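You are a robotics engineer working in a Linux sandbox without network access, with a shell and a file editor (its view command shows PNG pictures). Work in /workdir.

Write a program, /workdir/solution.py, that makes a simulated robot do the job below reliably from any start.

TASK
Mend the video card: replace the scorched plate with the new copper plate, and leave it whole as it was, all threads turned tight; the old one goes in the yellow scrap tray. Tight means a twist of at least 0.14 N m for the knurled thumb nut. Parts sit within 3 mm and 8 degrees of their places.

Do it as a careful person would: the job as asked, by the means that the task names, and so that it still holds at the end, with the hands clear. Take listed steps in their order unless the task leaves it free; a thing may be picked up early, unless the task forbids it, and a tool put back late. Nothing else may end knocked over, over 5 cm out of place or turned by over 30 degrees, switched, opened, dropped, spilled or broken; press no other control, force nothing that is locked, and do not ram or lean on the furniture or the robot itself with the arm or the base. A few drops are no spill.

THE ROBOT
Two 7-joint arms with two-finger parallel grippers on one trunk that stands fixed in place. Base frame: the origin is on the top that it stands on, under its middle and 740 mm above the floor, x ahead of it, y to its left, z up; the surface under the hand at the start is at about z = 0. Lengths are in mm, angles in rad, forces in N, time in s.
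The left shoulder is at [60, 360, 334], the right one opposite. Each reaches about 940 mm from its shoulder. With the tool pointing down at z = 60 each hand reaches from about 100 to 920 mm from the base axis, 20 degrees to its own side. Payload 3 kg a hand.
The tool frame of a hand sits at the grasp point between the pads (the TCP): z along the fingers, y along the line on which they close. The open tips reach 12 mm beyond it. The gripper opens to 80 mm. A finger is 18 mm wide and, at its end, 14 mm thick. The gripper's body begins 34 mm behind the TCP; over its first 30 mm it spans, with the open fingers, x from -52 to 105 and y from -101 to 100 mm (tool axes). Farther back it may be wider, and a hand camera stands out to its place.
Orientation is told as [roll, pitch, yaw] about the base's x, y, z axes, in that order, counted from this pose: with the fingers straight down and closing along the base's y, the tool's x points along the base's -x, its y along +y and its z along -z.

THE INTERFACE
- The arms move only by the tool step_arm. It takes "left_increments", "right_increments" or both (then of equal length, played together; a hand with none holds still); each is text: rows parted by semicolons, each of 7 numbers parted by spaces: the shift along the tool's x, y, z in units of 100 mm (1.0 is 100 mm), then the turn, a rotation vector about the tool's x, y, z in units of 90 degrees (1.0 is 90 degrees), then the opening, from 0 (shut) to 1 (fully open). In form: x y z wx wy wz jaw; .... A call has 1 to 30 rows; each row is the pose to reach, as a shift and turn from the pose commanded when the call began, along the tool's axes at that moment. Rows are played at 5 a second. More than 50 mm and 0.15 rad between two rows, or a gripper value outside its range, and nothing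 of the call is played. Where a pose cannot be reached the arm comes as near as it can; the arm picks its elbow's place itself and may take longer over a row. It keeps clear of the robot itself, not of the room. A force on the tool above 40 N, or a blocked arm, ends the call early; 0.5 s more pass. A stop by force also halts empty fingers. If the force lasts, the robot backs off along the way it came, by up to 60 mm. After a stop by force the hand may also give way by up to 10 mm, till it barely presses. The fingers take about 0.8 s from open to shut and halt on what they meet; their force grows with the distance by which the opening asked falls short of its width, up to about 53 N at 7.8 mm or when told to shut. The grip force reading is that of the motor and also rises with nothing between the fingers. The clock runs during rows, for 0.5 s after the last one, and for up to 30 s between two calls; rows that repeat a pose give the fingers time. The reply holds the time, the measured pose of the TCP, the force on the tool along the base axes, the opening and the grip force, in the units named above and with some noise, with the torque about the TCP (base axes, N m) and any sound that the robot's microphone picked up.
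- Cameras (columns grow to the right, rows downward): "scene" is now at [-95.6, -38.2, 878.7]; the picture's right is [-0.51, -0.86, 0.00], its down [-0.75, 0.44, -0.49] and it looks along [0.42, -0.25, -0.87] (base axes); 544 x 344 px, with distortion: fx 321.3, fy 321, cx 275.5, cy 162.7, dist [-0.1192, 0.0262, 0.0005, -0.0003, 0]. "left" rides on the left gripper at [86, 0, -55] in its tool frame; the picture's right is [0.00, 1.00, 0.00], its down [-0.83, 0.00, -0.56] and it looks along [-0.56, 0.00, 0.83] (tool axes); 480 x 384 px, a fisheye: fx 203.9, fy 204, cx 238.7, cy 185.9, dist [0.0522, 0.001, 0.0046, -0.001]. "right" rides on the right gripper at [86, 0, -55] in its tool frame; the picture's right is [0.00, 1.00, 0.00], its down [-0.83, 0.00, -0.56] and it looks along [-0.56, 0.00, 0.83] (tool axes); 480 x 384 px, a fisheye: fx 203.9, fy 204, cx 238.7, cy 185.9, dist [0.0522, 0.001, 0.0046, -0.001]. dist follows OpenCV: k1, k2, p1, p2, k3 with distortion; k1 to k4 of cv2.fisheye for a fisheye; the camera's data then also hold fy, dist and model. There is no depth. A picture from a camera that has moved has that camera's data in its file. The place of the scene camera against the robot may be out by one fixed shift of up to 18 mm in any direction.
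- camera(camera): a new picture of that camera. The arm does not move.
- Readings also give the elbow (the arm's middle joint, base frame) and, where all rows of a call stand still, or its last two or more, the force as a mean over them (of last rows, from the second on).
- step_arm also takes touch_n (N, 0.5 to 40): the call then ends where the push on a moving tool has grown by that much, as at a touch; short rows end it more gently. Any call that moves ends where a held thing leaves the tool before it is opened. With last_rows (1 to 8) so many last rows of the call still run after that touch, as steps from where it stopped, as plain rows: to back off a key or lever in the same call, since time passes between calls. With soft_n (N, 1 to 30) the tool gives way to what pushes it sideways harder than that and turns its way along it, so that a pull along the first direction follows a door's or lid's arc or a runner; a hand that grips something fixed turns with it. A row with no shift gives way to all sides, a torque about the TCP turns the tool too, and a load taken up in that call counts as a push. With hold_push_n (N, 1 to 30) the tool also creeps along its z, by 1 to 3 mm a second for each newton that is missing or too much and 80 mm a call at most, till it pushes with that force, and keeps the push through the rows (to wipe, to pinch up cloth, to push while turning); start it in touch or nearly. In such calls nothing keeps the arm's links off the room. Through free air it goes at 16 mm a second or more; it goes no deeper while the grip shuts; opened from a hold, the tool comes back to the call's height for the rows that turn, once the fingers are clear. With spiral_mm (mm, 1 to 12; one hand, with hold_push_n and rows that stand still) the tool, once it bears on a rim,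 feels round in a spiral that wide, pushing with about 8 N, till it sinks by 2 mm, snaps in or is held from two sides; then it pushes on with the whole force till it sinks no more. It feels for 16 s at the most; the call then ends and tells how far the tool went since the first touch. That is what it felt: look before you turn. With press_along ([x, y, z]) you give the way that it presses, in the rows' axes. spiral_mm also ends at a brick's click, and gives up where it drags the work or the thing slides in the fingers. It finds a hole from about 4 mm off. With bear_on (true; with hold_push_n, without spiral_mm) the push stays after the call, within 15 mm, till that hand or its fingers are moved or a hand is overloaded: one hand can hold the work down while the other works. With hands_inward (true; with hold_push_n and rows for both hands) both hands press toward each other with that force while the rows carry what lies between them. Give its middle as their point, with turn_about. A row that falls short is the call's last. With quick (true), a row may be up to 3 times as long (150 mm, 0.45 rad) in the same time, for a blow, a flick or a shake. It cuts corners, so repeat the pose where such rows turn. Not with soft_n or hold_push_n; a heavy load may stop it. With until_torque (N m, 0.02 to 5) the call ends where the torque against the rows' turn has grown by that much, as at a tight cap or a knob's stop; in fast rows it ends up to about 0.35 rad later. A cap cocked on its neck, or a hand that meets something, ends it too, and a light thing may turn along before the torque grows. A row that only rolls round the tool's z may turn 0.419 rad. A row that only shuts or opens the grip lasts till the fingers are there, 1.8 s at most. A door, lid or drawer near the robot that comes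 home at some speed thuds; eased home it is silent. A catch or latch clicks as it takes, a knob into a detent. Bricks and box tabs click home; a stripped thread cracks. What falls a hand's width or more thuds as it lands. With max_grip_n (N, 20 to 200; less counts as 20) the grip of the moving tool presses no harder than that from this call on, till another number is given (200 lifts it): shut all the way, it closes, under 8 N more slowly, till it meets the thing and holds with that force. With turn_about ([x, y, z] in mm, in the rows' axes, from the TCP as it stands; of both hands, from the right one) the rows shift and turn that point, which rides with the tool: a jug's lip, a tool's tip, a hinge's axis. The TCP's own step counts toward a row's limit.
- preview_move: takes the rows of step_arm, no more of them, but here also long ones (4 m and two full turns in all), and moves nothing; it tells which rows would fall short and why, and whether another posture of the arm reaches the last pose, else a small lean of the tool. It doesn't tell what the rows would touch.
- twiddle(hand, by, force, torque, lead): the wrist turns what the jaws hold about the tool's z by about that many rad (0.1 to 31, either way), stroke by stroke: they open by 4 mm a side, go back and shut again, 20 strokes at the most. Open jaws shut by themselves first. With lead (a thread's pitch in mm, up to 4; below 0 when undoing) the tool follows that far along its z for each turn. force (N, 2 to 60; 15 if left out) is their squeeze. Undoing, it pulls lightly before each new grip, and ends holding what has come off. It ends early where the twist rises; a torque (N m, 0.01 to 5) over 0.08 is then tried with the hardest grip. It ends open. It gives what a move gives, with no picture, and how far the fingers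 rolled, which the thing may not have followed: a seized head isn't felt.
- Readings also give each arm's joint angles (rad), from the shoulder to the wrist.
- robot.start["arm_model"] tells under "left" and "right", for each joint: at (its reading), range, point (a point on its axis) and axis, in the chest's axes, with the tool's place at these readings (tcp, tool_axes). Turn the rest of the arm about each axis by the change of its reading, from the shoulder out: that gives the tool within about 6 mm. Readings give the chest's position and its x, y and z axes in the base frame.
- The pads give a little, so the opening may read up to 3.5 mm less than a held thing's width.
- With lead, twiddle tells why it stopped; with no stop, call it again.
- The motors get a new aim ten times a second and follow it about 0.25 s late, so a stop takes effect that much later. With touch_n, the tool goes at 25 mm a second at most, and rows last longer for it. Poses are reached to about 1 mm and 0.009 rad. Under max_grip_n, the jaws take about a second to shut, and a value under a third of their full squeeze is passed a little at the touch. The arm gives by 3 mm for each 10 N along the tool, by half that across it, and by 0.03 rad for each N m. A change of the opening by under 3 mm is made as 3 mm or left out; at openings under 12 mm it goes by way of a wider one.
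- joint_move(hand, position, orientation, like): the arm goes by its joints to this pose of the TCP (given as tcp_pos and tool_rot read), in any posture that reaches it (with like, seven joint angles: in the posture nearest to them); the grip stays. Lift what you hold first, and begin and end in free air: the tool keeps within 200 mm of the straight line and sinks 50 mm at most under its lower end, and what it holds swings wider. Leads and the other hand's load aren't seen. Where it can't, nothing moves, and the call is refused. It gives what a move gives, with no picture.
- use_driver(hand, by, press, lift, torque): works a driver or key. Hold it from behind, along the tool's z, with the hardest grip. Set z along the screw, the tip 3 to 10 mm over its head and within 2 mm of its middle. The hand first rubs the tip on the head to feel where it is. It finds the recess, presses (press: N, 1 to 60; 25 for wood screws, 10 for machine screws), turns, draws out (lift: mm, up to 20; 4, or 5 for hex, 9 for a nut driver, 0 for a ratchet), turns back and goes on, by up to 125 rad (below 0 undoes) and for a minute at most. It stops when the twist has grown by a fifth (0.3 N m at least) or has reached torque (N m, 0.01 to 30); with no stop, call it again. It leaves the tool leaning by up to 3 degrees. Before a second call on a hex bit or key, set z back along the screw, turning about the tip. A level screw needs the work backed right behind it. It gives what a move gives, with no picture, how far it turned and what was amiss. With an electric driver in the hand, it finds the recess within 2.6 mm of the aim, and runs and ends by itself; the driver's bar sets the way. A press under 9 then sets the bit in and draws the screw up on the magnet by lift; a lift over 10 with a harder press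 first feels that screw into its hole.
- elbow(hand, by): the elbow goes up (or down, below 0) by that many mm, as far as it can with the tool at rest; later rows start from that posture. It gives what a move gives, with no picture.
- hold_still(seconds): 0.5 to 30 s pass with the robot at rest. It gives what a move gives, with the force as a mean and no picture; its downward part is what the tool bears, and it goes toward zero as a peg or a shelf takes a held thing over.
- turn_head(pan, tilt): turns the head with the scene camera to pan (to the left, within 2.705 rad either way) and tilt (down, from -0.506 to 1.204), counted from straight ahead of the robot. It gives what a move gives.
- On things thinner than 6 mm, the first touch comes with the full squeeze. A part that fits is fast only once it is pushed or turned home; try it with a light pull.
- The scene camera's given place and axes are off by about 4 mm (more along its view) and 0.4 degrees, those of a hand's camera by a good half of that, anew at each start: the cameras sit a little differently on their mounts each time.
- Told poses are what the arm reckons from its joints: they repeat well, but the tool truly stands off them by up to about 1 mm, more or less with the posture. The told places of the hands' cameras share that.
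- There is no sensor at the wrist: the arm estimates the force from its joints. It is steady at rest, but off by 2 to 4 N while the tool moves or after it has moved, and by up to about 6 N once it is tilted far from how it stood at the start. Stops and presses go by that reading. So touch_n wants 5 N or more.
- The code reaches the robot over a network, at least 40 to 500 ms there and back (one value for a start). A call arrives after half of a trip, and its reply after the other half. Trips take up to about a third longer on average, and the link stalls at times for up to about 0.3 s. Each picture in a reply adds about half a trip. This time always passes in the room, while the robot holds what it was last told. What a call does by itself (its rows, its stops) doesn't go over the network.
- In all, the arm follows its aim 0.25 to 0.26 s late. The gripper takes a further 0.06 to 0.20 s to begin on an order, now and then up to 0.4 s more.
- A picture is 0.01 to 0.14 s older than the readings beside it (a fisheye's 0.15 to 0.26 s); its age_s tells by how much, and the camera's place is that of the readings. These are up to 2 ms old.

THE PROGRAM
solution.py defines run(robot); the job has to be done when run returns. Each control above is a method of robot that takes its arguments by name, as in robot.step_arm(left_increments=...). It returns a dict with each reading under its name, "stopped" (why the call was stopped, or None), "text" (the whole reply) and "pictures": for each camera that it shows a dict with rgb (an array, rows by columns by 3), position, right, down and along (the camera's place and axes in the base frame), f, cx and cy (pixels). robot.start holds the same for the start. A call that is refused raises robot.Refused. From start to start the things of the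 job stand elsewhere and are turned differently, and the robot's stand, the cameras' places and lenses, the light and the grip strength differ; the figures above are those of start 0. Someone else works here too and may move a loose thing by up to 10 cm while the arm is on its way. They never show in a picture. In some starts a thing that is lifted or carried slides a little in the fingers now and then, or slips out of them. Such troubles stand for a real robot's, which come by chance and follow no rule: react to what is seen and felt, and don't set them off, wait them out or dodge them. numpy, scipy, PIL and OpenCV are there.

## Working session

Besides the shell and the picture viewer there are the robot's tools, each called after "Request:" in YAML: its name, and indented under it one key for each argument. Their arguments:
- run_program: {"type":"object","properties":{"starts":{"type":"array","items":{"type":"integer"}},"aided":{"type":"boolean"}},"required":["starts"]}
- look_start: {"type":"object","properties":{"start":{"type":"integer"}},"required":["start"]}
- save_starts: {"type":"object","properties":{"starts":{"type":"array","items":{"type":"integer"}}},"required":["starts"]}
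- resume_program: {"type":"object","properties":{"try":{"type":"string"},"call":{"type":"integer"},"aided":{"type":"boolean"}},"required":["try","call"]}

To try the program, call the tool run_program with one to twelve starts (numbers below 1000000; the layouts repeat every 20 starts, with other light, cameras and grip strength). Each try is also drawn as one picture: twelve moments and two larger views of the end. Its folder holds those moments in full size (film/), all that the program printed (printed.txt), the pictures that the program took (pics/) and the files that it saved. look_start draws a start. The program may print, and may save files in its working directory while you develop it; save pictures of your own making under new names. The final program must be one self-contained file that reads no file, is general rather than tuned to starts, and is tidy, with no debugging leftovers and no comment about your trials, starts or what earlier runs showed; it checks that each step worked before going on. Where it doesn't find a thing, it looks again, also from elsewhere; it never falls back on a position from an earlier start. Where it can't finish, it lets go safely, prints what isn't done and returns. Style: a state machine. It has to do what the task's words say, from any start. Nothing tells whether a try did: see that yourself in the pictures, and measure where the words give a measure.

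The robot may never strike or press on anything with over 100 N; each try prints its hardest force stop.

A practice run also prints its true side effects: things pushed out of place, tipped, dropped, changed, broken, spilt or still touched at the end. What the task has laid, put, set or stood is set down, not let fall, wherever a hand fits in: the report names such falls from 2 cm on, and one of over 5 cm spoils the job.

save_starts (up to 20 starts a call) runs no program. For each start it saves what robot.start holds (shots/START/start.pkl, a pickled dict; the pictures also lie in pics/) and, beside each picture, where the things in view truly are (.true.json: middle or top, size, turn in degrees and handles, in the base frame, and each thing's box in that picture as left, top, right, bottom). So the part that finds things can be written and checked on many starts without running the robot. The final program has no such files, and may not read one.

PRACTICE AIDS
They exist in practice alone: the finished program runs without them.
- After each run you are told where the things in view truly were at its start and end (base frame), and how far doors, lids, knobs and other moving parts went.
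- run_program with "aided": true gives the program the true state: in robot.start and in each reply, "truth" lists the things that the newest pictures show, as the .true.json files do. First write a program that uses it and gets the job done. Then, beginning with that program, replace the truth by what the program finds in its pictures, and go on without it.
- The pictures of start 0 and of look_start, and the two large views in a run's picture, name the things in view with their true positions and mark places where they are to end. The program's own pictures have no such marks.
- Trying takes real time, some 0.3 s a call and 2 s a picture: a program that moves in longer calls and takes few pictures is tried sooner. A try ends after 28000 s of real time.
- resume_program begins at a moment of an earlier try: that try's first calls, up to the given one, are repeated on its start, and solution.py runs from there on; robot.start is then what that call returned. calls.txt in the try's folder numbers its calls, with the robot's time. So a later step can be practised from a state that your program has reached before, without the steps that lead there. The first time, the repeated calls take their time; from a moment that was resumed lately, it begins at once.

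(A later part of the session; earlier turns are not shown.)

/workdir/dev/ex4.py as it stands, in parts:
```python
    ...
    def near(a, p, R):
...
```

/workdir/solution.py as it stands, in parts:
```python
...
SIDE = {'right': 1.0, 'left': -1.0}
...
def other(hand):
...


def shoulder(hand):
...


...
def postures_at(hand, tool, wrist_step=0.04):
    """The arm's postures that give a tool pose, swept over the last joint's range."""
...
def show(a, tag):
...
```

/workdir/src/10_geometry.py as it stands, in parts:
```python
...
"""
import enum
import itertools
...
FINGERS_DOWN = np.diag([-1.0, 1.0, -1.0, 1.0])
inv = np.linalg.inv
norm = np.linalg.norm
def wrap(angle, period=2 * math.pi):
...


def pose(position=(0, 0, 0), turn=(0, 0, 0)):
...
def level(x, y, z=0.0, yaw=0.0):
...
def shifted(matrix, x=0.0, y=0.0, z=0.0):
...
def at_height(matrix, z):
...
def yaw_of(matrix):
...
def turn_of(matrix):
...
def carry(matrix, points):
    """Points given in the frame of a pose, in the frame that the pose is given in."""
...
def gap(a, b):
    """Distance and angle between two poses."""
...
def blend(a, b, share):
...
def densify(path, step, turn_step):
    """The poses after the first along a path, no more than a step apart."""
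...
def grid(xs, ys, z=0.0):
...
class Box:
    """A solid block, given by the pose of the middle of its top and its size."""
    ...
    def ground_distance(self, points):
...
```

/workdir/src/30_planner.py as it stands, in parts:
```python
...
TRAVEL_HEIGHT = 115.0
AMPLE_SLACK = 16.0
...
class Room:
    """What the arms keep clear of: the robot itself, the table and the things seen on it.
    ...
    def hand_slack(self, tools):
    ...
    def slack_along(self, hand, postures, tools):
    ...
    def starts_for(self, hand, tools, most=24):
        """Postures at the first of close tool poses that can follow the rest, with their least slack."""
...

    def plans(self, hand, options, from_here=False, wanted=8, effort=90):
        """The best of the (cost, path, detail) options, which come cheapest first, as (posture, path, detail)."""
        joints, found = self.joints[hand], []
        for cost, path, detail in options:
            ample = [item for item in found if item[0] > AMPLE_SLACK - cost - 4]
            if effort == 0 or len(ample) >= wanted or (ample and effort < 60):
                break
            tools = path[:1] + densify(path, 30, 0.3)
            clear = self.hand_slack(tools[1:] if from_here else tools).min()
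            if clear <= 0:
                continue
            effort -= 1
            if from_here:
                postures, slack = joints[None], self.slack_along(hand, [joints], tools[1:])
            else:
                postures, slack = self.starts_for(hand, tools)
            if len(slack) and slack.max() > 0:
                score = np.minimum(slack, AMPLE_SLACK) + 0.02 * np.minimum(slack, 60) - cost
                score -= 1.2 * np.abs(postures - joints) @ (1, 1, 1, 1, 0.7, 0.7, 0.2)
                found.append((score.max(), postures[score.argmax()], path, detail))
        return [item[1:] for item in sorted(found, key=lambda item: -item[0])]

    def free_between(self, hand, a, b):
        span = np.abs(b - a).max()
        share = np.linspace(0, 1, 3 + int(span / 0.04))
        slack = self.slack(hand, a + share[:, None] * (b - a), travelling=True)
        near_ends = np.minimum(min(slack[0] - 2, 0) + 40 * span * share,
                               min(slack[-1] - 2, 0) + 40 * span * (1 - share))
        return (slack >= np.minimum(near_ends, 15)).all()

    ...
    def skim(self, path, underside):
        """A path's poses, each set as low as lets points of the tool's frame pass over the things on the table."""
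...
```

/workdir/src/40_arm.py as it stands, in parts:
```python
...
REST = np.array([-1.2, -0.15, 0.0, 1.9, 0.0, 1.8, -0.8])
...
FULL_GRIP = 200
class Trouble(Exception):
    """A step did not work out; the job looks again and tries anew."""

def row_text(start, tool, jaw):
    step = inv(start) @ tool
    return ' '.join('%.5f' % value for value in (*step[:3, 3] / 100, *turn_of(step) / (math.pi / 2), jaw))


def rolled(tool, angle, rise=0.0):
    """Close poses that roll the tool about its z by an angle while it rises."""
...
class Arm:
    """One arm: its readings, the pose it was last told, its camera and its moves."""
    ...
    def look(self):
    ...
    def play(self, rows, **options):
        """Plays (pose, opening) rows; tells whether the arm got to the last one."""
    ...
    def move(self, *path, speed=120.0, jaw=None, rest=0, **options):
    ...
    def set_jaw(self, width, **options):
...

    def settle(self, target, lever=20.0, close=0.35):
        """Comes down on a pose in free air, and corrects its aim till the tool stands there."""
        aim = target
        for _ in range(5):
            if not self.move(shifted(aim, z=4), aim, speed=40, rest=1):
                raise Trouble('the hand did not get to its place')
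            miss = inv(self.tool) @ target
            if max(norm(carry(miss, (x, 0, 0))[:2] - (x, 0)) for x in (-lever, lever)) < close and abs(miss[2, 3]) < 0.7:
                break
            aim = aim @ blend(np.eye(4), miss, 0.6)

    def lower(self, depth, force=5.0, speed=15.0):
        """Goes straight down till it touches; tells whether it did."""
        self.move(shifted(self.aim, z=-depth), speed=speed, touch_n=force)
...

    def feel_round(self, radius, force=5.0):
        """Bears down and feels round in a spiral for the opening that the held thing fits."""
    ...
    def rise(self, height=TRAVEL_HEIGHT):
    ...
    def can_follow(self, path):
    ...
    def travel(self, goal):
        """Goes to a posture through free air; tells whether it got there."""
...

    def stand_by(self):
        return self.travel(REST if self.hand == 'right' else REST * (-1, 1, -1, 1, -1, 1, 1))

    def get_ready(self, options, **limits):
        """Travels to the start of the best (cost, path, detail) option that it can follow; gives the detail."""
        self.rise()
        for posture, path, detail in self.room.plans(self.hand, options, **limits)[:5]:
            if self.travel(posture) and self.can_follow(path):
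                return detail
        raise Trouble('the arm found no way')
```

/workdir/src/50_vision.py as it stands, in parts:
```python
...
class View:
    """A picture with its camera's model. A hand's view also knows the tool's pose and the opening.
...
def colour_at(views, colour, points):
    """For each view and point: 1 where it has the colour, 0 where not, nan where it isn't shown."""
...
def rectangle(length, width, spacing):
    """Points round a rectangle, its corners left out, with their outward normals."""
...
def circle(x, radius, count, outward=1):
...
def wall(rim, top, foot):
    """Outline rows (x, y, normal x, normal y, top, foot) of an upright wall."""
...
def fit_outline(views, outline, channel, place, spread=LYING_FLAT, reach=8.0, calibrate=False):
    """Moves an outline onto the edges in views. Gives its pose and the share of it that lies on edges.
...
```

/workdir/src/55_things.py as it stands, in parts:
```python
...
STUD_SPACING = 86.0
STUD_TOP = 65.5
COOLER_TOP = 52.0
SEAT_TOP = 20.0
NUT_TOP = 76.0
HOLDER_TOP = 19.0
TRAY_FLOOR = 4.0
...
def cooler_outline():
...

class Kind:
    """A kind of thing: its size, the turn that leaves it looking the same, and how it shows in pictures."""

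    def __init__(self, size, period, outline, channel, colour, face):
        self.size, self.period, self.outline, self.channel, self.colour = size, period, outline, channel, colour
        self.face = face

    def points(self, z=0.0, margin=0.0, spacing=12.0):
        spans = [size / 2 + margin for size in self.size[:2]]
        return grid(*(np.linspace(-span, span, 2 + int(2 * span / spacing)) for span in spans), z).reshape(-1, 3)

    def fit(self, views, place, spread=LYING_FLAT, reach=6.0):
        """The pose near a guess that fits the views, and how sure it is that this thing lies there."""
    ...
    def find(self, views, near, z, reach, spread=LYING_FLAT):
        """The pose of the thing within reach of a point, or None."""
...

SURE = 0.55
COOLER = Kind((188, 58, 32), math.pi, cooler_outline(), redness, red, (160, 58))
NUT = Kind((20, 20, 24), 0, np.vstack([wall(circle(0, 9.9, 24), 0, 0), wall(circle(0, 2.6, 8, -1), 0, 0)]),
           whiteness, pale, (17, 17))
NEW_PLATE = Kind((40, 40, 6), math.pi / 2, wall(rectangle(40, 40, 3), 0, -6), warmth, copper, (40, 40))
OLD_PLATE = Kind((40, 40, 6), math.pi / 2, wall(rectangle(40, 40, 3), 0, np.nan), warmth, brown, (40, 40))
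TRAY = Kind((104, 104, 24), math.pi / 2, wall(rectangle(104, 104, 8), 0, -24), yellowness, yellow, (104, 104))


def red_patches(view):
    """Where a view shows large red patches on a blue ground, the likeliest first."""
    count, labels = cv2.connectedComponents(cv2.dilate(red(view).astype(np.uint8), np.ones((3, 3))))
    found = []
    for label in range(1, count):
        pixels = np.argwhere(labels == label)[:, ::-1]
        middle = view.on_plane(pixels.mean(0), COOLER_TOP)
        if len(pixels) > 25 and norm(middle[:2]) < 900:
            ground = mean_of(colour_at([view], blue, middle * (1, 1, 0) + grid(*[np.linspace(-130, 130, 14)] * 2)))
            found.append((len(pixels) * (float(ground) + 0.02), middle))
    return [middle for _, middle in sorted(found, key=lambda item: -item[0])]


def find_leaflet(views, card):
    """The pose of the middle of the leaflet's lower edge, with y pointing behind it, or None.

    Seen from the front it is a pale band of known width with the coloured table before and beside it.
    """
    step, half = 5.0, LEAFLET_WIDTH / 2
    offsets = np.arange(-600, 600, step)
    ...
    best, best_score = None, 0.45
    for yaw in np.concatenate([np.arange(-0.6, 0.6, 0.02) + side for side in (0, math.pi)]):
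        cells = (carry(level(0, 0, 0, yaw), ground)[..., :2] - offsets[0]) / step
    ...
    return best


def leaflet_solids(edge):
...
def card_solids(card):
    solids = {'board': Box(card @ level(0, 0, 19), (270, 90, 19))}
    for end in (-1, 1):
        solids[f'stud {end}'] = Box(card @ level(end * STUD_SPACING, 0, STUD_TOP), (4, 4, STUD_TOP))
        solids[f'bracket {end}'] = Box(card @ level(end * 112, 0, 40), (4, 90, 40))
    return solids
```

View /workdir/tmp/m.png

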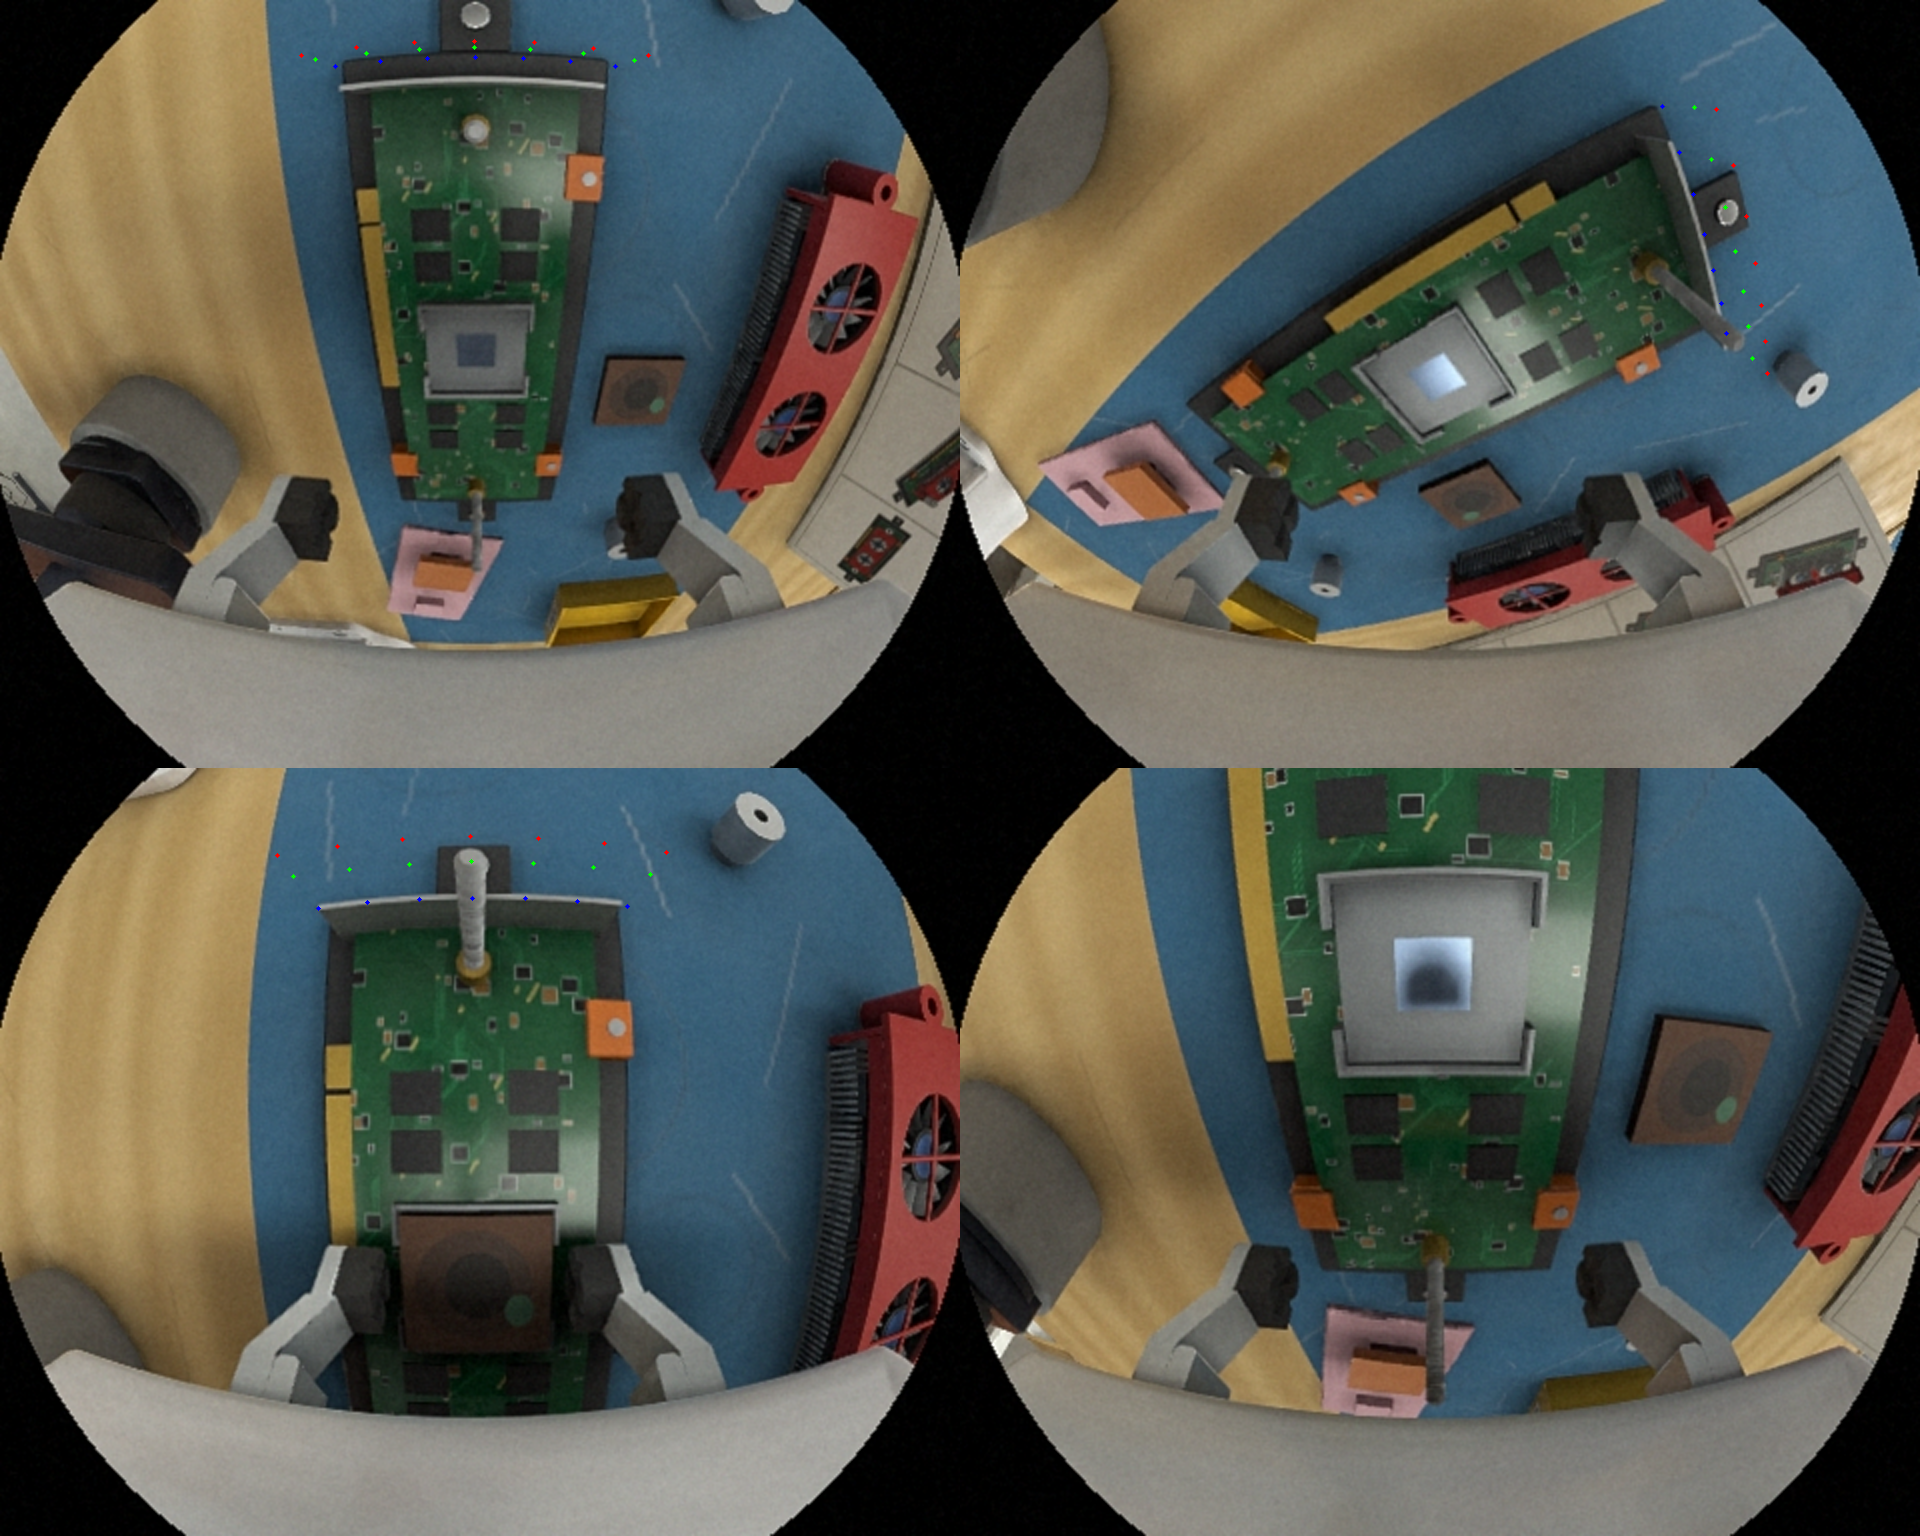

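```bash
cd /workdir && python3 - <<'E'
p='src/55_things.py'; s=open(p).read()
s=s.replace("""    for yaw in np.concatenate([np.arange(-0.6, 0.6, 0.02) + side for side in (0, math.pi)]):""","""    for yaw in np.arange(-0.7, 0.7, 0.02):""")
s=s.replace("Box(card @ level(0, 0, 19), (270, 90, 19))","Box(card @ level(0, 0, 18), (262, 86, 18))")
s=s.replace("Box(card @ level(end * 112, 0, 40), (4, 90, 40))","Box(card @ level(end * 99, 0, 28), (4, 76, 28))")
s=s.replace('''    def __init__(self, size, period, outline, channel, colour, face):
        self.size, self.period, self.outline, self.channel, self.colour = size, period, outline, channel, colour
        self.face = face

    def points(self, z=0.0, margin=0.0, spacing=12.0):
        spans = [size / 2 + margin for size in self.size[:2]]
        return grid(*(np.linspace(-span, span, 2 + int(2 * span / spacing)) for span in spans), z).reshape(-1, 3)
''','''    def __init__(self, size, face, period, outline, channel, colour, depth=0.0, opening=80.0, grips=()):
        self.size, self.face, self.period = size, face, period
        self.outline, self.channel, self.colour = outline, channel, colour
        self.depth, self.opening = depth, opening
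        self.grips = [(cost, grip_pose(yaw, along, depth, pitch)) for cost, along, pitch in grips
                      for yaw in self.same_looks()]
        self.underside = grid(*(np.linspace(-side, side, 2 + side // 20) / 2 for side in size[:2]), -size[2]).reshape(-1, 3)

    def same_looks(self):
        return np.arange(0, 2 * math.pi - 0.01, self.period or math.pi / 6)
''')
s=s.replace('''class Kind:
    """A kind of thing: its size, the turn that leaves it looking the same, and how it shows in pictures."""
''','''def grip_pose(yaw, along, depth, pitch):
    """The tool in a part's frame, with its camera's side raised by pitch and its tips so deep under the top."""
    tip = 12 * math.cos(pitch) + 9 * math.sin(pitch)
    return level(0, 0, 0, yaw) @ level(along, 0, tip - depth) @ FINGERS_DOWN @ pose(turn=(0, pitch, 0))


class Kind:
    """A kind of thing: its size, its top face, the turn that leaves it the same, its looks and its grips.

    A thing's pose is that of the middle of its top. A grip is given as (cost, shift along it, pitch).
    """
''')
a=s.index("SURE = 0.55"); b=s.index("def red_patches")
s=s[:a]+'''SURE = 0.55
NUT_OUTLINE = np.vstack([wall(circle(0, 9.9, 24), 0, 0), wall(circle(0, 2.6, 8, -1), 0, 0)])
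PLATE_GRIPS = [(0, 0, 0.0), (5, 0, 0.2), (10, 0, 0.4), (14, 0, 0.5), (18, 0, 0.58)]
COOLER = Kind((188, 58, 32), (160, 58), math.pi, cooler_outline(), redness, red, 28.0, 80.0,
              [(0, 0, 0.15), (3, 12, 0.2), (6, 24, 0.25), (10, 36, 0.3)])
NUT = Kind((20, 20, 24), (17, 17), 0, NUT_OUTLINE, whiteness, pale, 20.0, 38.0, [(0, 0, 0.0), (9, 0, 0.25)])
NEW_PLATE = Kind((40, 40, 6), (40, 40), math.pi / 2, wall(rectangle(40, 40, 3), 0, -6), warmth, copper,
                 4.5, 51.0, PLATE_GRIPS)
OLD_PLATE = Kind((40, 40, 6), (40, 40), math.pi / 2, wall(rectangle(40, 40, 3), 0, np.nan), warmth, brown,
                 4.5, 51.0, PLATE_GRIPS)
TRAY = Kind((104, 104, 24), (104, 104), math.pi / 2, wall(rectangle(104, 104, 8), 0, -24), yellowness, yellow)


class Part:
    """A loose thing and where it was last seen."""

    def __init__(self, name, kind, room):
        self.name, self.kind, self.room, self.place = name, kind, room, None

    def put(self, place):
        self.place = place
        self.room.low[self.name] = Box(place, self.kind.size)

    def is_at(self, place, within):
        return norm(self.place[:3, 3] - place[:3, 3]) < within


'''+s[b:]
open(p,'w').write(s)

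p='src/40_arm.py'; s=open(p).read()
a=s.index("    def settle("); b=s.index("    def lower(")
s=s[:a]+'''    def settle(self, target, lever=10.0, close=0.35):
        """Corrects the aim till the tool stands at a pose that it is near, coming down on it each time."""
        for _ in range(5):
            miss = inv(self.tool) @ target
            ends = np.array([(-lever, 0, 0), (lever, 0, 0)])
            if norm((carry(miss, ends) - ends) * (1, 1, 0.6), axis=-1).max() < close:
                return
            aim = self.aim @ blend(np.eye(4), miss, 0.65)
            if not self.move(shifted(aim, z=4), aim, speed=40, rest=1):
                raise Trouble('the hand did not get to its place')

'''+s[b:]
s=s.replace('''    def get_ready(self, options, **limits):
        """Travels to the start of the best (cost, path, detail) option that it can follow; gives the detail."""
        self.rise()
        for posture, path, detail in self.room.plans(self.hand, options, **limits)[:5]:
            if self.travel(posture) and self.can_follow(path):
                return detail
        raise Trouble('the arm found no way')
''','''    def get_ready(self, options, wanted=6):
        """Travels to the start of the best (cost, path, detail) option that it can follow; gives the detail."""
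        self.rise()
        for posture, path, detail in self.room.plans(self.hand, options, wanted)[:5]:
            if self.travel(posture) and self.can_follow(path):
                return detail
        raise NoWay('the arm found no way')

    def way_on(self, options):
        """The detail of the best option that the arm can follow as it stands."""
        for _, path, detail in self.room.plans(self.hand, options, 3, from_here=True)[:8]:
            if self.can_follow(path):
                return detail
        raise NoWay('the arm found no way on')
''')
s=s.replace('''def row_text(''','''class NoWay(Trouble):
    """The arm can't get to where it is needed."""


def rest_posture(hand):
    return REST * (SIDE[hand], 1, SIDE[hand], 1, SIDE[hand], 1, 1)


def row_text(''')
a=s.index("    def stand_by("); b=s.index("    def get_ready(")
s=s[:a]+'''    def stand_by(self):
        self.rise()
        return self.travel(rest_posture(self.hand))

'''+s[b:]
open(p,'w').write(s)

p='src/30_planner.py'; s=open(p).read()
a=s.index("    def plans("); b=s.index("    def free_between(")
s=s[:a]+'''    def plans(self, hand, options, wanted, from_here=False):
        """The best of the (cost, path, detail) options, which come cheapest first, as (posture, path, detail)."""
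        joints, found, effort = self.joints[hand], [], 0
        least = -4.0 if from_here else 0.0
        for cost, path, detail in options:
            better = sum(merit > AMPLE_SLACK - cost - 3 for _, merit, *_ in found)
            if better >= wanted or effort > (25 if better else 60 if found else 200):
                break
            tools = densify(path, 30, 0.3)
            if self.hand_slack(tools or path).min() <= least:
                continue
            effort += 1
            if from_here:
                postures, slack = joints[None], self.slack_along(hand, [joints], tools)
            else:
                postures, slack = self.starts_for(hand, path[:1] + tools)
            if len(slack) and slack.max() > least:
                merit = np.minimum(slack, AMPLE_SLACK) + 0.02 * np.minimum(slack, 60) - cost
                score = merit - 1.2 * np.abs(postures - joints) @ (1, 1, 1, 1, 0.7, 0.7, 0.2)
                found.append((score.max(), merit.max(), postures[score.argmax()], path, detail))
        return [item[2:] for item in sorted(found, key=lambda item: -item[0])]

    def can_stand(self, hand, tool):
        return self.hand_slack([tool])[0] > 0 and (self.slack(hand, postures_at(hand, tool, 0.08)) > 0).any()

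'''+s[b:]
open(p,'w').write(s)
E
cat > src/60_handling.py <<'E'
# ----------------------------------------------------------------------------- looking round and handling parts

OVERVIEW_HEIGHT = 325.0
HAND_UNDERSIDE = np.vstack([grid((-30, 0, 30), np.linspace(-100, 100, 9), -34).reshape(-1, 3),
                            grid((-9, 9), (-40, -20, 20, 40), 12).reshape(-1, 3), [(87, 0, -41), (105, 0, -41)]])
DETOURS = [(0, 0), (4, 60), (4, -60), (8, 130), (8, -130)]
THREAD_PITCH = 0.7
FLAT_ANGLE = math.pi / 4


class Slipped(Trouble):
    """The held part has left the fingers."""


def above(tool):
    return at_height(tool, max(TRAVEL_HEIGHT, tool[2, 3] + 35))


def cheapest_first(options):
    return sorted(options, key=lambda option: option[0])


class Handling:
    """The working arm's skills: to look round, and to pick up, carry, set down, insert and turn parts."""

    def __init__(self, arm, room):
        self.arm, self.room = arm, room
        self.carried = None
        self.held = np.eye(4)
        self.chance = np.random.default_rng(0)
        self.variety = 0.0

    def varied(self, options):
        """Options by their cost, which after a trouble is shaken a little so that the next try differs."""
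        return cheapest_first((cost + self.variety * self.chance.random(), *rest) for cost, *rest in options)

    def look_from(self, centre, height, yaw, back=0.0):
        """A view from above a point, or from as near to that as the arm gets; None if it gets nowhere near."""
        options = []
        for x, y, turn, lift in itertools.product((0, -50, 50, -100, 100), (0, -50, 50, -100, 100), (0, -0.4, 0.4), (0, 50)):
            tool = level(centre[0], centre[1], height + lift, yaw + turn) @ level(back + x, y) @ FINGERS_DOWN
            options.append((math.hypot(x, y) / 5 + 15 * abs(turn) + lift / 5, [tool], tool))
        try:
            self.arm.get_ready(self.varied(options), wanted=2)
        except NoWay:
            return None
        self.arm.set_jaw(80)
        return self.arm.look()

    def look_round(self, centre, stands):
        """Views of a point from stands given as (height, yaw, step back), taken in the order nearest at hand."""
        stands, views = list(stands), []
        while stands:
            now = yaw_of(self.arm.tool @ FINGERS_DOWN)
            stands.sort(key=lambda stand: abs(wrap(stand[1] - now)))
            views.append(self.look_from(centre, *stands.pop(0)))
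        views = [view for view in views if view is not None]
        if not views:
            raise NoWay('the arm can not look there')
        return views

    def carries(self, part, grips, targets, start=None):
        """The ways to bring a part from where it lies, or from a tool's pose that holds it, to targets."""
        choices = []
        for grip_cost, grip in grips:
            first = part.place @ grip if start is None else start
            if start is not None or self.room.can_stand(self.arm.hand, first):
                lasts = [target @ grip for _, target in targets]
                for (target_cost, target), last, slack in zip(targets, lasts, self.room.hand_slack(lasts)):
                    cost = grip_cost + target_cost + 3 * gap(first, last)[1] + max(0.0, AMPLE_SLACK - slack)
                    if slack > (0 if start is None else -4):
                        choices += [(cost + detour_cost, max(0.0, AMPLE_SLACK - slack), grip, target, first, last, detour)
                                    for detour_cost, detour in DETOURS]
        for cost, counted, grip, target, first, last, detour in self.varied(choices):
            chord = last[:2, 3] - first[:2, 3]
            aside = np.array([-chord[1], chord[0]]) * detour / max(norm(chord), 60)
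            underside = np.vstack([HAND_UNDERSIDE, carry(inv(grip), part.kind.underside)])
            way = self.room.skim([first, shifted(blend(first, last, 0.5), *aside), last], underside)
            path = ([above(first)] if start is None else []) + [first, *way, last, above(last)]
            yield cost - counted, path, (grip, target, way)

    def confirm(self, part, within=7.0):
        """Looks whether a part lies where it is thought to, and notes its exact place."""
        place, quality = part.kind.fit([self.arm.look()], part.place)
        distance, angle = gap(place, part.place)
        if quality < SURE or distance > within or angle > 0.15:
            raise Trouble(f'the {part.name} is not where it was')
        part.place = place

    def straddle(self, part, grip):
        """From above a part, brings the open fingers round it."""
        arm, kind = self.arm, part.kind
        arm.move(shifted(part.place @ grip, z=kind.depth + 22), jaw=kind.opening / 80, rest=2)
        self.confirm(part)
        target = part.place @ grip
        arm.move(shifted(target, z=kind.depth + 10))
        if not arm.move(target, speed=20, rest=1, touch_n=7):
            raise Trouble(f'the fingers met something at the {part.name}')
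        arm.settle(target, close=0.5)

    def holds(self, kind):
        return kind.size[1] - 5 < self.arm.width < kind.size[1] + 3

    def fetch(self, part, targets):
        """Picks a part up with a grip that lets it be brought to one of the targets."""
        arm, kind = self.arm, part.kind
        self.room.low.pop(part.name, None)
        try:
            grip, _, way = arm.get_ready(self.carries(part, kind.grips, targets))
            self.straddle(part, grip)
            arm.set_jaw(0, max_grip_n=FULL_GRIP)
            if not self.holds(kind):
                raise Trouble(f'the fingers missed the {part.name}')
        finally:
            part.put(part.place)
        self.carried = self.room.low.pop(part.name) and part
        place, quality = kind.fit([arm.look()], part.place, reach=4.0)
        self.held = inv(arm.tool) @ (place if quality > SURE else part.place)
        start = arm.aim
        if not arm.move(at_height(start, way[0][2, 3]), speed=25, rest=1, touch_n=14) and self.holds(kind):
            arm.lower(arm.aim[2, 3] - start[2, 3] + 1)
            self.release()
            raise Stuck(f'the {part.name} does not come away')
        self.check_hold()

    def check_hold(self):
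        part = self.carried
        part.place = self.arm.tool @ self.held
        if not self.holds(part.kind):
            self.carried = None
            raise Slipped(f'the {part.name} slipped out of the fingers')

    def slide(self):
        """Looks at the held part and notes how it sits; gives how far it has slid, inf where that doesn't show."""
        kind, before = self.carried.kind, self.arm.tool @ self.held
        place, quality = kind.fit([self.arm.look()], before, ANY_POSE if kind is COOLER else LYING_FLAT, 8.0)
        if quality < SURE:
            return math.inf
        self.held = inv(self.arm.tool) @ place
        return norm(carry(place, kind.underside) - carry(before, kind.underside), axis=-1).max()

    def bring(self, targets):
        """Carries the held part to above one of the targets, and gives that."""
        arm = self.arm
        _, target, way = arm.way_on(self.carries(self.carried, [(0, inv(self.held))], targets, arm.aim))
        arrived = arm.move(*way, speed=110, rest=2)
        self.check_hold()
        if not arrived:
            raise Trouble(f'the {self.carried.name} was held up on its way')
        return target

    def height_over(self, target):
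        return (self.arm.tool @ self.held)[2, 3] - target[2, 3]

    def set_down(self, target):
        """Lowers the held part till it stands on something, and lets go."""
        arm = self.arm
        if not arm.lower(max(1.0, self.height_over(target) - 10), 6, speed=25):
            arm.lower(25, 6, speed=12)
        self.check_hold()
        self.release()

    def release(self):
        arm, part = self.arm, self.carried
        part.put(arm.tool @ self.held)
        self.carried = None
        arm.set_jaw(part.kind.opening)
        arm.move(shifted(arm.aim, z=part.kind.depth + 22), speed=60, rest=2)

    def insert(self, target, entry, play):
        """Lowers the held part into a seat that begins so high above its target; tells whether it is home."""
        arm, kind = self.arm, self.carried.kind
        ready = shifted(target, z=entry + 4) @ inv(self.held)
        arm.move(shifted(ready, z=4), ready, speed=40, rest=1, touch_n=7)
        arm.settle(ready, lever=kind.size[0] / 2)
        if not arm.lower(min(entry + 8, 12), speed=8) and entry > 4:
            arm.lower(entry - 4, speed=15)
        self.check_hold()
        if self.height_over(target) > play:
            arm.feel_round(3)
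            self.check_hold()
        return self.height_over(target) <= play

    def take_up_turning(self, nut, way):
        """Brings the open fingers round a nut with as much room to turn as can be had; gives the stroke."""
        options = []
        for flats, (cost, grip) in itertools.product(range(1, 7), nut.kind.grips):
            if cost == 0:
                tool, stroke = nut.place @ grip, way * flats * FLAT_ANGLE
                options.append((22 / flats ** 0.7, [above(tool), tool, *rolled(tool, stroke)], (grip, stroke)))
        grip, stroke = self.arm.get_ready(self.varied(options))
        self.straddle(nut, grip)
        return stroke

    def turn(self, start, stroke, squeeze, **options):
        """Shuts the fingers on the nut and turns it, following its thread; gives how far the hand rolled."""
        arm = self.arm
        tools = [start] + rolled(start, stroke, -stroke * THREAD_PITCH / (2 * math.pi))
        arm.play([(tool, 0.0) for tool in tools + tools[-1:]], max_grip_n=squeeze, **options)
        if not self.holds(NUT):
            raise Trouble('the fingers missed the nut')
        return wrap(turn_of(inv(start) @ arm.tool)[2] - stroke / 2) + stroke / 2

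    def wind_back(self, start, turned):
        """Opens the fingers and rolls back; gives the start of the next stroke."""
        arm, jaw = self.arm, 32 / 80
        start = shifted(start, z=-turned * THREAD_PITCH / (2 * math.pi))
        tools = rolled(start, turned)[::-1] if abs(turned) > 0.01 else []
        if not arm.play([(arm.aim, jaw)] + [(tool, jaw) for tool in tools + [start]]):
            raise Trouble('the hand was held up at the nut')
        return start


class Stuck(Trouble):
    """A part does not come away from where it sits."""


E
cat > src/70_job.py <<'E'
# ----------------------------------------------------------------------------- the job

MOST_TROUBLES_IN_A_STEP = 6
MOST_TROUBLES = 20
NUT_LOOSE_TOP = 81.0
TIGHT_TWIST = 0.24


class State(enum.Enum):
    SURVEY = 'find the card, the tray and the copper plate'
    UNDO_NUT = 'undo the thumb nuts'
    PARK_NUT = 'take the thumb nuts off'
    PARK_COOLER = 'take the cooler off'
    SCRAP_OLD_PLATE = 'put the scorched plate in the tray'
    FIT_NEW_PLATE = 'fit the copper plate'
    SEAT_COOLER = 'put the cooler back'
    SET_NUT = 'put the thumb nuts back'
    TIGHTEN_NUT = 'turn the thumb nuts tight'
    INSPECT = 'check the card'
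    DONE = 'done'


class Job:
    """The state machine. Each state's method does one step, checks it and gives the next state."""

    def __init__(self, robot):
        self.robot, self.room = robot, Room()
        self.arms = {hand: Arm(robot, hand, self.room) for hand in SIDE}
        self.hand = Handling(self.arms['right'], self.room)
        self.card, self.views = None, []
        self.cooler = Part('cooler', COOLER, self.room)
        self.old_plate = Part('scorched plate', OLD_PLATE, self.room)
        self.new_plate = Part('copper plate', NEW_PLATE, self.room)
        self.tray = Part('tray', TRAY, self.room)
        self.nuts = [Part(name, NUT, self.room) for name in ('first nut', 'second nut')]
        self.nut_index = 0

    @property
    def arm(self):
        return self.hand.arm

    @property
    def nut(self):
        return self.nuts[self.nut_index]

    def on_card(self, z, along=0.0):
        return self.card @ level(along, 0, z)

    def on_stud(self, z, index=None):
        return self.on_card(z, STUD_SPACING * (1, -1)[self.nut_index if index is None else index])

    def run(self):
        state, troubles = State.SURVEY, []
        while state is not State.DONE:
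            try:
                state = getattr(self, state.name.lower())()
                self.hand.variety = 0.0
            except (Trouble, self.robot.Refused) as trouble:
                print(f'{state.value}: {trouble}')
                troubles.append(state)
                if troubles.count(state) > MOST_TROUBLES_IN_A_STEP or len(troubles) > MOST_TROUBLES:
                    break
                return_early
        self.finish(state)

    def finish(self, state):
        self.arm.rise(200)
        print('The card is mended.' if state is State.DONE else 'Not done: ' + state.value)

    # ---- finding things

    def use(self, hand):
        """Makes one arm the working one, with the other out of its way."""
        self.arms[other(hand)].stand_by()
        self.hand.arm = self.arms[hand]

    def head_views(self):
        yield View(self.robot.camera(camera='scene')['pictures']['scene'])
        for arm in self.arms.values():
            arm.stand_by()
        for pan, tilt in ((0, 1.2), (-0.9, 1.1), (0.9, 1.1), (0, 0.8), (-1.8, 1.1), (1.8, 1.1)):
            self.robot.turn_head(pan=pan, tilt=tilt)
            yield View(self.robot.camera(camera='scene')['pictures']['scene'])

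    def overview(self, centre):
        yaw = yaw_of(self.arm.tool @ FINGERS_DOWN)
        return self.hand.look_round(centre, [(OVERVIEW_HEIGHT, yaw + i * math.pi / 2, 0) for i in range(4)])

    def find_card(self):
        for head_view in self.head_views():
            for spot in red_patches(head_view)[:1]:
                self.use(min(SIDE, key=lambda hand: norm(spot - shoulder(hand))))
                self.views = self.overview(spot)
                place = COOLER.find(self.views, spot, COOLER_TOP, 200)
                if place is not None:
                    return at_height(place, 0), head_view
        raise Trouble('the card is not to be seen')

    def ease(self, hand):
        """How well an arm reaches the places of the job."""
        room = copy.copy(self.room)
        room.low, room.joints = {}, {side: rest_posture(side) for side in SIDE}
        parts = [self.cooler, self.new_plate, self.old_plate, *self.nuts]
        reached = [np.mean([room.can_stand(hand, part.place @ grip) for _, grip in part.kind.grips]) for part in parts]
        reached.append(np.mean([room.can_stand(hand, self.tray.place @ grip) for _, grip in OLD_PLATE.grips]))
        return float(np.log(np.array(reached) + 0.001).sum())

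    def note_card(self, card):
        self.card = card
        self.room.work = card[:2, 3]
        self.room.low.update(card_solids(card))
        self.cooler.put(self.on_card(COOLER_TOP))
        self.old_plate.put(self.on_card(SEAT_TOP))
        for index, nut in enumerate(self.nuts):
            nut.put(self.on_stud(NUT_TOP, index))

    def calibrate(self):
        """Corrects the working camera's mount from close views of the cooler, and gives that one's pose."""
        place, yaw = self.cooler.place, yaw_of(self.cooler.place)
        low = max(TRAVEL_HEIGHT, place[2, 3] + 65)
        stands = [(low, yaw, 20), (low, yaw + math.pi, 20), (low, yaw + math.pi / 2, 45), (low, yaw - math.pi / 2, 45),
                  (low + 70, yaw + 0.3, 70), (low + 70, yaw + math.pi + 0.3, 0)]
        views = self.hand.look_round(place[:2, 3], stands)
        place, quality, shift = fit_outline(views, COOLER.outline, COOLER.channel, place, calibrate=True)
        if quality < 0.7 or len(views) < 4:
            raise Trouble('the cooler does not show clearly')
        self.arm.lens_shift = shift
        return place

    def parking_spots(self, part):
        """Free places on the mat for a part, as (cost, pose)."""
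        step, kind = 5, part.kind
        xs, ys = np.arange(-380, 381, step), np.arange(-280, 281, step)
        ground = carry(self.card, grid(xs, ys))
        mat = (np.nan_to_num(colour_at(self.views, blue, ground)).max(0) > 0.5).astype(np.uint8)
        inside = cv2.distanceTransform(cv2.morphologyEx(mat, cv2.MORPH_CLOSE, np.ones((3, 3))), cv2.DIST_L2, 5) * step
        others = [solid for name, solid in self.room.low.items() if name != part.name] + self.room.tall
        free = np.min([solid.ground_distance(ground) for solid in others], 0)
        room = np.minimum(free, 2 * inside + 20) * (inside > 8)
        spots = []
        for yaw in (0, math.pi / 2, 0.5, -0.5) if kind is COOLER else (0,):
            cells = grid(np.arange(0, len(xs), 2), np.arange(0, len(ys), 2))[..., :2].reshape(-1, 2)
            under = np.round(cells[:, None] + carry(level(0, 0, 0, yaw), kind.underside)[:, :2] / step).astype(int)
            least = room[np.clip(under[..., 1], 0, len(ys) - 1), np.clip(under[..., 0], 0, len(xs) - 1)].min(-1)
            where = np.stack([xs[0], ys[0]]) + cells * step
            source = carry(inv(self.card), part.place[:3, 3])[:2]
            cost = np.maximum(70 - least, 0) / 4 + norm(where - source, axis=-1) / 50 + norm(where, axis=-1) / 100
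            cost[(least < 30) | (norm(where, axis=-1) > 340)] = np.inf
            for _ in range(4 if kind is COOLER else 10):
                best = cost.argmin()
                if np.isfinite(cost[best]):
                    spots.append((cost[best], self.card @ level(*where[best], kind.size[2], yaw)))
                    cost[norm(where - where[best], axis=-1) < 55] = np.inf
        if not spots:
            raise Trouble('there is no free place on the mat')
        cheapest = min(cost for cost, _ in spots)
        return any_way_round(kind, [(cost - cheapest, spot) for cost, spot in spots])

    def tray_spots(self):
        floor = at_height(self.tray.place, TRAY_FLOOR + OLD_PLATE.size[2])
        return any_way_round(OLD_PLATE, [(0, floor), (2, floor @ level(0, 0, 0, math.pi / 4))])

    # ---- the states

    def survey(self):
        self.room.work = None
        for arm in self.arms.values():
            arm.rise(OVERVIEW_HEIGHT + 20)
        card, head_view = self.find_card()
        tray = TRAY.find(self.views, card[:3, 3], TRAY.size[2], 450)
        plate = NEW_PLATE.find(self.views, card[:3, 3], HOLDER_TOP, 420)
        if tray is None or plate is None:
            raise Trouble('the tray or the copper plate is not to be seen')
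        if (inv(card) @ tray)[1, 3] < 0:
            card = card @ level(0, 0, 0, math.pi)
        leaflet = find_leaflet(self.views + [head_view], card)
        if leaflet is None:
            raise Trouble('the leaflet is not to be seen')
        self.room.tall = leaflet_solids(leaflet)
        self.tray.put(tray)
        self.new_plate.put(plate)
        self.note_card(card)
        self.use(max(SIDE, key=self.ease))
        self.note_card(at_height(self.calibrate(), 0))
        return State.UNDO_NUT

    def undo_nut(self):
        hand, arm, nut = self.hand, self.arm, self.nut
        stroke = hand.take_up_turning(nut, -1)
        start, turns = arm.aim, 0.0
        while turns < 14:
            turned = hand.turn(start, stroke, 45)
            turns -= turned / (2 * math.pi)
            nut.put(at_height(nut.place, min(NUT_LOOSE_TOP, nut.place[2, 3] - turned * THREAD_PITCH / (2 * math.pi))))
            if nut.place[2, 3] > NUT_LOOSE_TOP - 1:
                before, z = arm.aim, arm.tool[2, 3]
                arm.move(shifted(before, z=4), rest=2)
                loose = arm.tool[2, 3] - z > 2.2
                arm.move(before)
                if loose:
                    arm.set_jaw(NUT.opening)
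                    return State.PARK_NUT
            start = hand.wind_back(start, turned)
        raise Trouble('the nut does not come off')

    def park(self, part):
        hand = self.hand
        spots = self.parking_spots(part)
        hand.fetch(part, spots)
        if part is self.cooler:
            hand.slide()
        spot = hand.bring(spots)
        hand.set_down(spot)
        part.put(level(*part.place[:2, 3], spot[2, 3], yaw_of(part.place)))
        hand.confirm(part, 12)
        part.put(part.place)

    def park_nut(self):
        self.room.low['kept for the cooler'] = Box(self.cooler_spot(), COOLER.size)
        self.park(self.nut)
        del self.room.low['kept for the cooler']
        if self.nut_index == 0:
            self.nut_index = 1
            return State.UNDO_NUT
        return State.PARK_COOLER

    def cooler_spot(self):
        low = self.room.low
        self.room.low = {name: solid for name, solid in low.items() if 'nut' not in name and 'cooler' not in name}
        try:
            options = self.hand.carries(self.cooler, COOLER.grips, self.parking_spots(self.cooler))
            plans = self.room.plans(self.arm.hand, options, 2)
        finally:
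            self.room.low = low
        if not plans:
            raise NoWay('there is no place for the cooler')
        return plans[0][2][1]

    def park_cooler(self):
        self.park(self.cooler)
        return State.SCRAP_OLD_PLATE

    def scrap_old_plate(self):
        hand = self.hand
        hand.fetch(self.old_plate, self.tray_spots())
        spot = hand.bring(self.tray_spots())
        hand.confirm(self.tray, 12)
        hand.set_down(spot)
        self.arm.look()
        return State.FIT_NEW_PLATE

    def fit_new_plate(self):
        hand = self.hand
        seats = any_way_round(NEW_PLATE, [(0, self.on_card(SEAT_TOP))])
        hand.fetch(self.new_plate, seats)
        seat = hand.bring(seats)
        if hand.slide() > 1.5:
            raise Trouble('the plate slid in the fingers')
        if not hand.insert(seat, 3, 1.5):
            raise Trouble('the plate does not go into its seat')
        hand.release()
        hand.confirm(self.new_plate, 3)
        return State.SEAT_COOLER

    def seat_cooler(self):
        hand = self.hand
        seats = [(0, self.on_card(COOLER_TOP))]
        hand.fetch(self.cooler, seats)
        hand.slide()
        seat = hand.bring(seats)
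        if hand.slide() > 2.5:
            raise Trouble('the cooler slid in the fingers')
        if not hand.insert(seat, STUD_TOP - SEAT_TOP, 1.8):
            raise Trouble('the cooler does not go onto its studs')
        hand.release()
        self.cooler.put(seat)
        hand.confirm(self.cooler, 3)
        self.nut_index = 1
        return State.SET_NUT

    def set_nut(self):
        hand, nut = self.hand, self.nut
        seats = any_way_round(NUT, [(0, self.on_stud(NUT_LOOSE_TOP))])
        hand.fetch(nut, seats)
        seat = hand.bring(seats)
        if hand.slide() > 1.5:
            raise Trouble('the nut slid in the fingers')
        if not hand.insert(seat, STUD_TOP + NUT.size[2] - NUT_LOOSE_TOP, 3.5):
            raise Trouble('the nut does not go onto its stud')
        hand.release()
        nut.put(seat)
        return State.TIGHTEN_NUT

    def tighten_nut(self):
        hand, arm, nut = self.hand, self.arm, self.nut
        stroke = hand.take_up_turning(nut, 1)
        start, turns, stops = arm.aim, 0.0, 0
        while turns < 12 and stops < 3:
            turned = hand.turn(start, stroke, 45 if stops else 28, until_torque=TIGHT_TWIST)
            stops = stops + 1 if arm.stopped else 0
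            turns += turned / (2 * math.pi)
            held = arm.twist
            arm.set_jaw(32)
            print('  stroke %.2f turns %.2f twist %.2f %.2f' % (turned, turns, held, arm.twist), stops)
            start = hand.wind_back(start, turned)
        nut.put(self.on_stud(NUT_TOP))
        if self.nut_index == 1:
            self.nut_index = 0
            return State.SET_NUT
        return State.INSPECT

    def inspect(self):
        return State.DONE


def any_way_round(kind, targets):
    return [(cost, target @ level(0, 0, 0, yaw)) for cost, target in targets for yaw in kind.same_looks()]


def run(robot):
    Job(robot).run()
E
sed -i 's/^import enum/import copy\nimport enum/' src/10_geometry.py
sed -i 's/^                return_early/                break/' src/70_job.py
cat > dev/tail.py <<'E'


# ---- development tracing
import pickle, time, traceback
np.set_printoptions(linewidth=220, suppress=True, precision=2)
LOG, TR = [], open('trace.txt', 'w')
def rep(m): return np.r_[m[:3, 3], np.degrees(turn_of(m))].round(2)
def trace(*a): print(*a, file=TR, flush=True)
class Spy:
    def __init__(self, robot):
        self.r, self.start, self.Refused, self.n, self.clock, self.truth = robot, robot.start, robot.Refused, 0, 0, {}
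    def __getattr__(self, name):
        f = getattr(self.r, name)
        def call(**k):
            self.n += 1
            try: r = f(**k)
            except self.Refused as e:
                trace('   #%d' % self.n, name, 'REFUSED', str(e)[:200]); raise
            self.clock = r.get('clock', self.clock)
            T = r.get('truth') or []
            T = [t for t in (T if isinstance(T, list) else T['things']) if 'centre' in t]
            if name == 'camera':
                arm = JOB.arms.get(k['camera'])
                LOG.append(dict(n=self.n, cam=k['camera'], pic=r['pictures'][k['camera']], truth=T, state=STATE[0], tool=arm and arm.tool.copy(), width=arm and arm.width, shift=arm and arm.lens_shift.copy()))
                trace('   #%d picture %d' % (self.n, len(LOG) - 1), '; '.join('%s %s y%s t%s' % (t['name'].split()[0] if 'plate' in t['name'] else t['name'].split()[-1], t['centre'], t['yaw'], t['tilt']) for t in T if any(w in t['name'] for w in WATCH[0])))
            elif name == 'preview_move':
                if 'short' in r['text']: trace('   #%d preview' % self.n, r['text'][:230])
            else:
                h = k.get('hand') or ('left' if 'left_increments' in k else 'right')
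                opt = {a: b for a, b in k.items() if 'incr' not in a and a not in ('hand', 'position', 'orientation', 'like', 'press_along')}
                rows = k.get(h + '_increments', '').count(';') + 1
                extra = ' | '.join(l for l in r['text'].split('\n') if not l.startswith(('left', 'right', 'chest', 'head', 'clock')))[:260]
                trace('   #%d t%.0f %s %s' % (self.n, self.clock, h[0], 'rows%d' % rows if name == 'step_arm' else name), opt or '', r[h + '_tcp_pos'], r[h + '_tool_rot'], 'F', r[h + '_force'], 'Mz', r[h + '_moment'][2], 'w', r[h + '_grip_width'], r[h + '_joint angles'] if name == 'joint_move' else '', extra)
            return r
        return call
STATE, WATCH = [''], [()]
def wrap_method(cls, name, before=None, after=None):
    f = getattr(cls, name)
    def g(self, *a, **k):
        if before: before(self, *a, **k)
        t0 = time.process_time()
        r = f(self, *a, **k)
        if after: after(self, r, time.process_time() - t0, *a, **k)
        return r
    setattr(cls, name, g)
for _s in State:
    if hasattr(Job, _s.name.lower()):
        def _b(self, _s=_s):
            STATE[0] = _s.name; trace('==', _s.name, self.nut_index, self.arm.hand, 't%.0f' % self.robot.clock)
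            WATCH[0] = ('nut',) if 'NUT' in _s.name else ('shroud', 'sink', 'fan') if 'COOLER' in _s.name else ('scorched', 'tray') if 'OLD' in _s.name else ('copper',) if 'NEW' in _s.name else ()
        wrap_method(Job, _s.name.lower(), _b)
KINDS = {id(v): k for k, v in globals().items() if isinstance(v, Kind)}
wrap_method(Kind, 'fit', after=lambda s, r, t, views, place, *a, **k: trace('  fit', KINDS[id(s)], len(views), rep(r[0]), 'q%.2f' % r[1], 'moved', rep(inv(place) @ r[0])))
wrap_method(Room, 'plans', after=lambda s, r, t, *a, **k: trace('  plans', len(r), '%.1fs' % t, *([r[0][0], 'slack %.1f' % s.slack_along(a[0], [r[0][0]], r[0][1][:1] + densify(r[0][1], 30, 0.3))[0]] if r else [])))
wrap_method(Handling, 'slide', after=lambda s, r, t: trace('  slide %.2f' % r, rep(s.held)))
wrap_method(Handling, 'insert', after=lambda s, r, t, target, *a: trace('  insert', r, 'over %.2f' % s.height_over(target), rep(inv(target) @ s.arm.tool @ s.held)))
wrap_method(Job, 'calibrate', after=lambda s, r, t: trace('  calibrated', rep(r), s.arm.lens_shift * [1, 1, 1, 1000, 1000, 1000]))
wrap_method(Job, 'ease', after=lambda s, r, t, h: trace('  ease', h, round(r, 1), '%.1fs' % t))
_leaf = find_leaflet
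def find_leaflet(views, card):
    r = _leaf(views, card); trace('  leaflet', None if r is None else rep(r @ level(0, 96.5))); return r
_print = print
def print(*a, **k):
    _print(*a, **k)
    if 'file' not in k: _print('PRINT', *a, file=TR, flush=True)
def run(robot):
    global JOB
    spy = Spy(robot); JOB = Job(spy)
    try: JOB.run()
    except Exception:
        trace(traceback.format_exc()); _print(traceback.format_exc()[-600:])
    finally:
        pickle.dump(LOG, open('log.pkl', 'wb')); _print('end t%.0f calls %d' % (spy.clock, spy.n))
E
cat > dev/build.sh <<'E'
#!/bin/bash
# build.sh dev|final [extra files]
cd /workdir; mode=$1; shift
if [ $mode = final ]; then cat src/*.py > solution.py; else cat src/*.py dev/tail.py "$@" > solution.py; fi
python3 -m py_compile solution.py && wc -l solution.py
E
chmod +x dev/build.sh
cat > dev/only_survey.py <<'E'
def _stop(self): return State.DONE
Job.undo_nut = _stop
E
dev/build.sh dev dev/only_survey.py
```

```text
1553 solution.py
```

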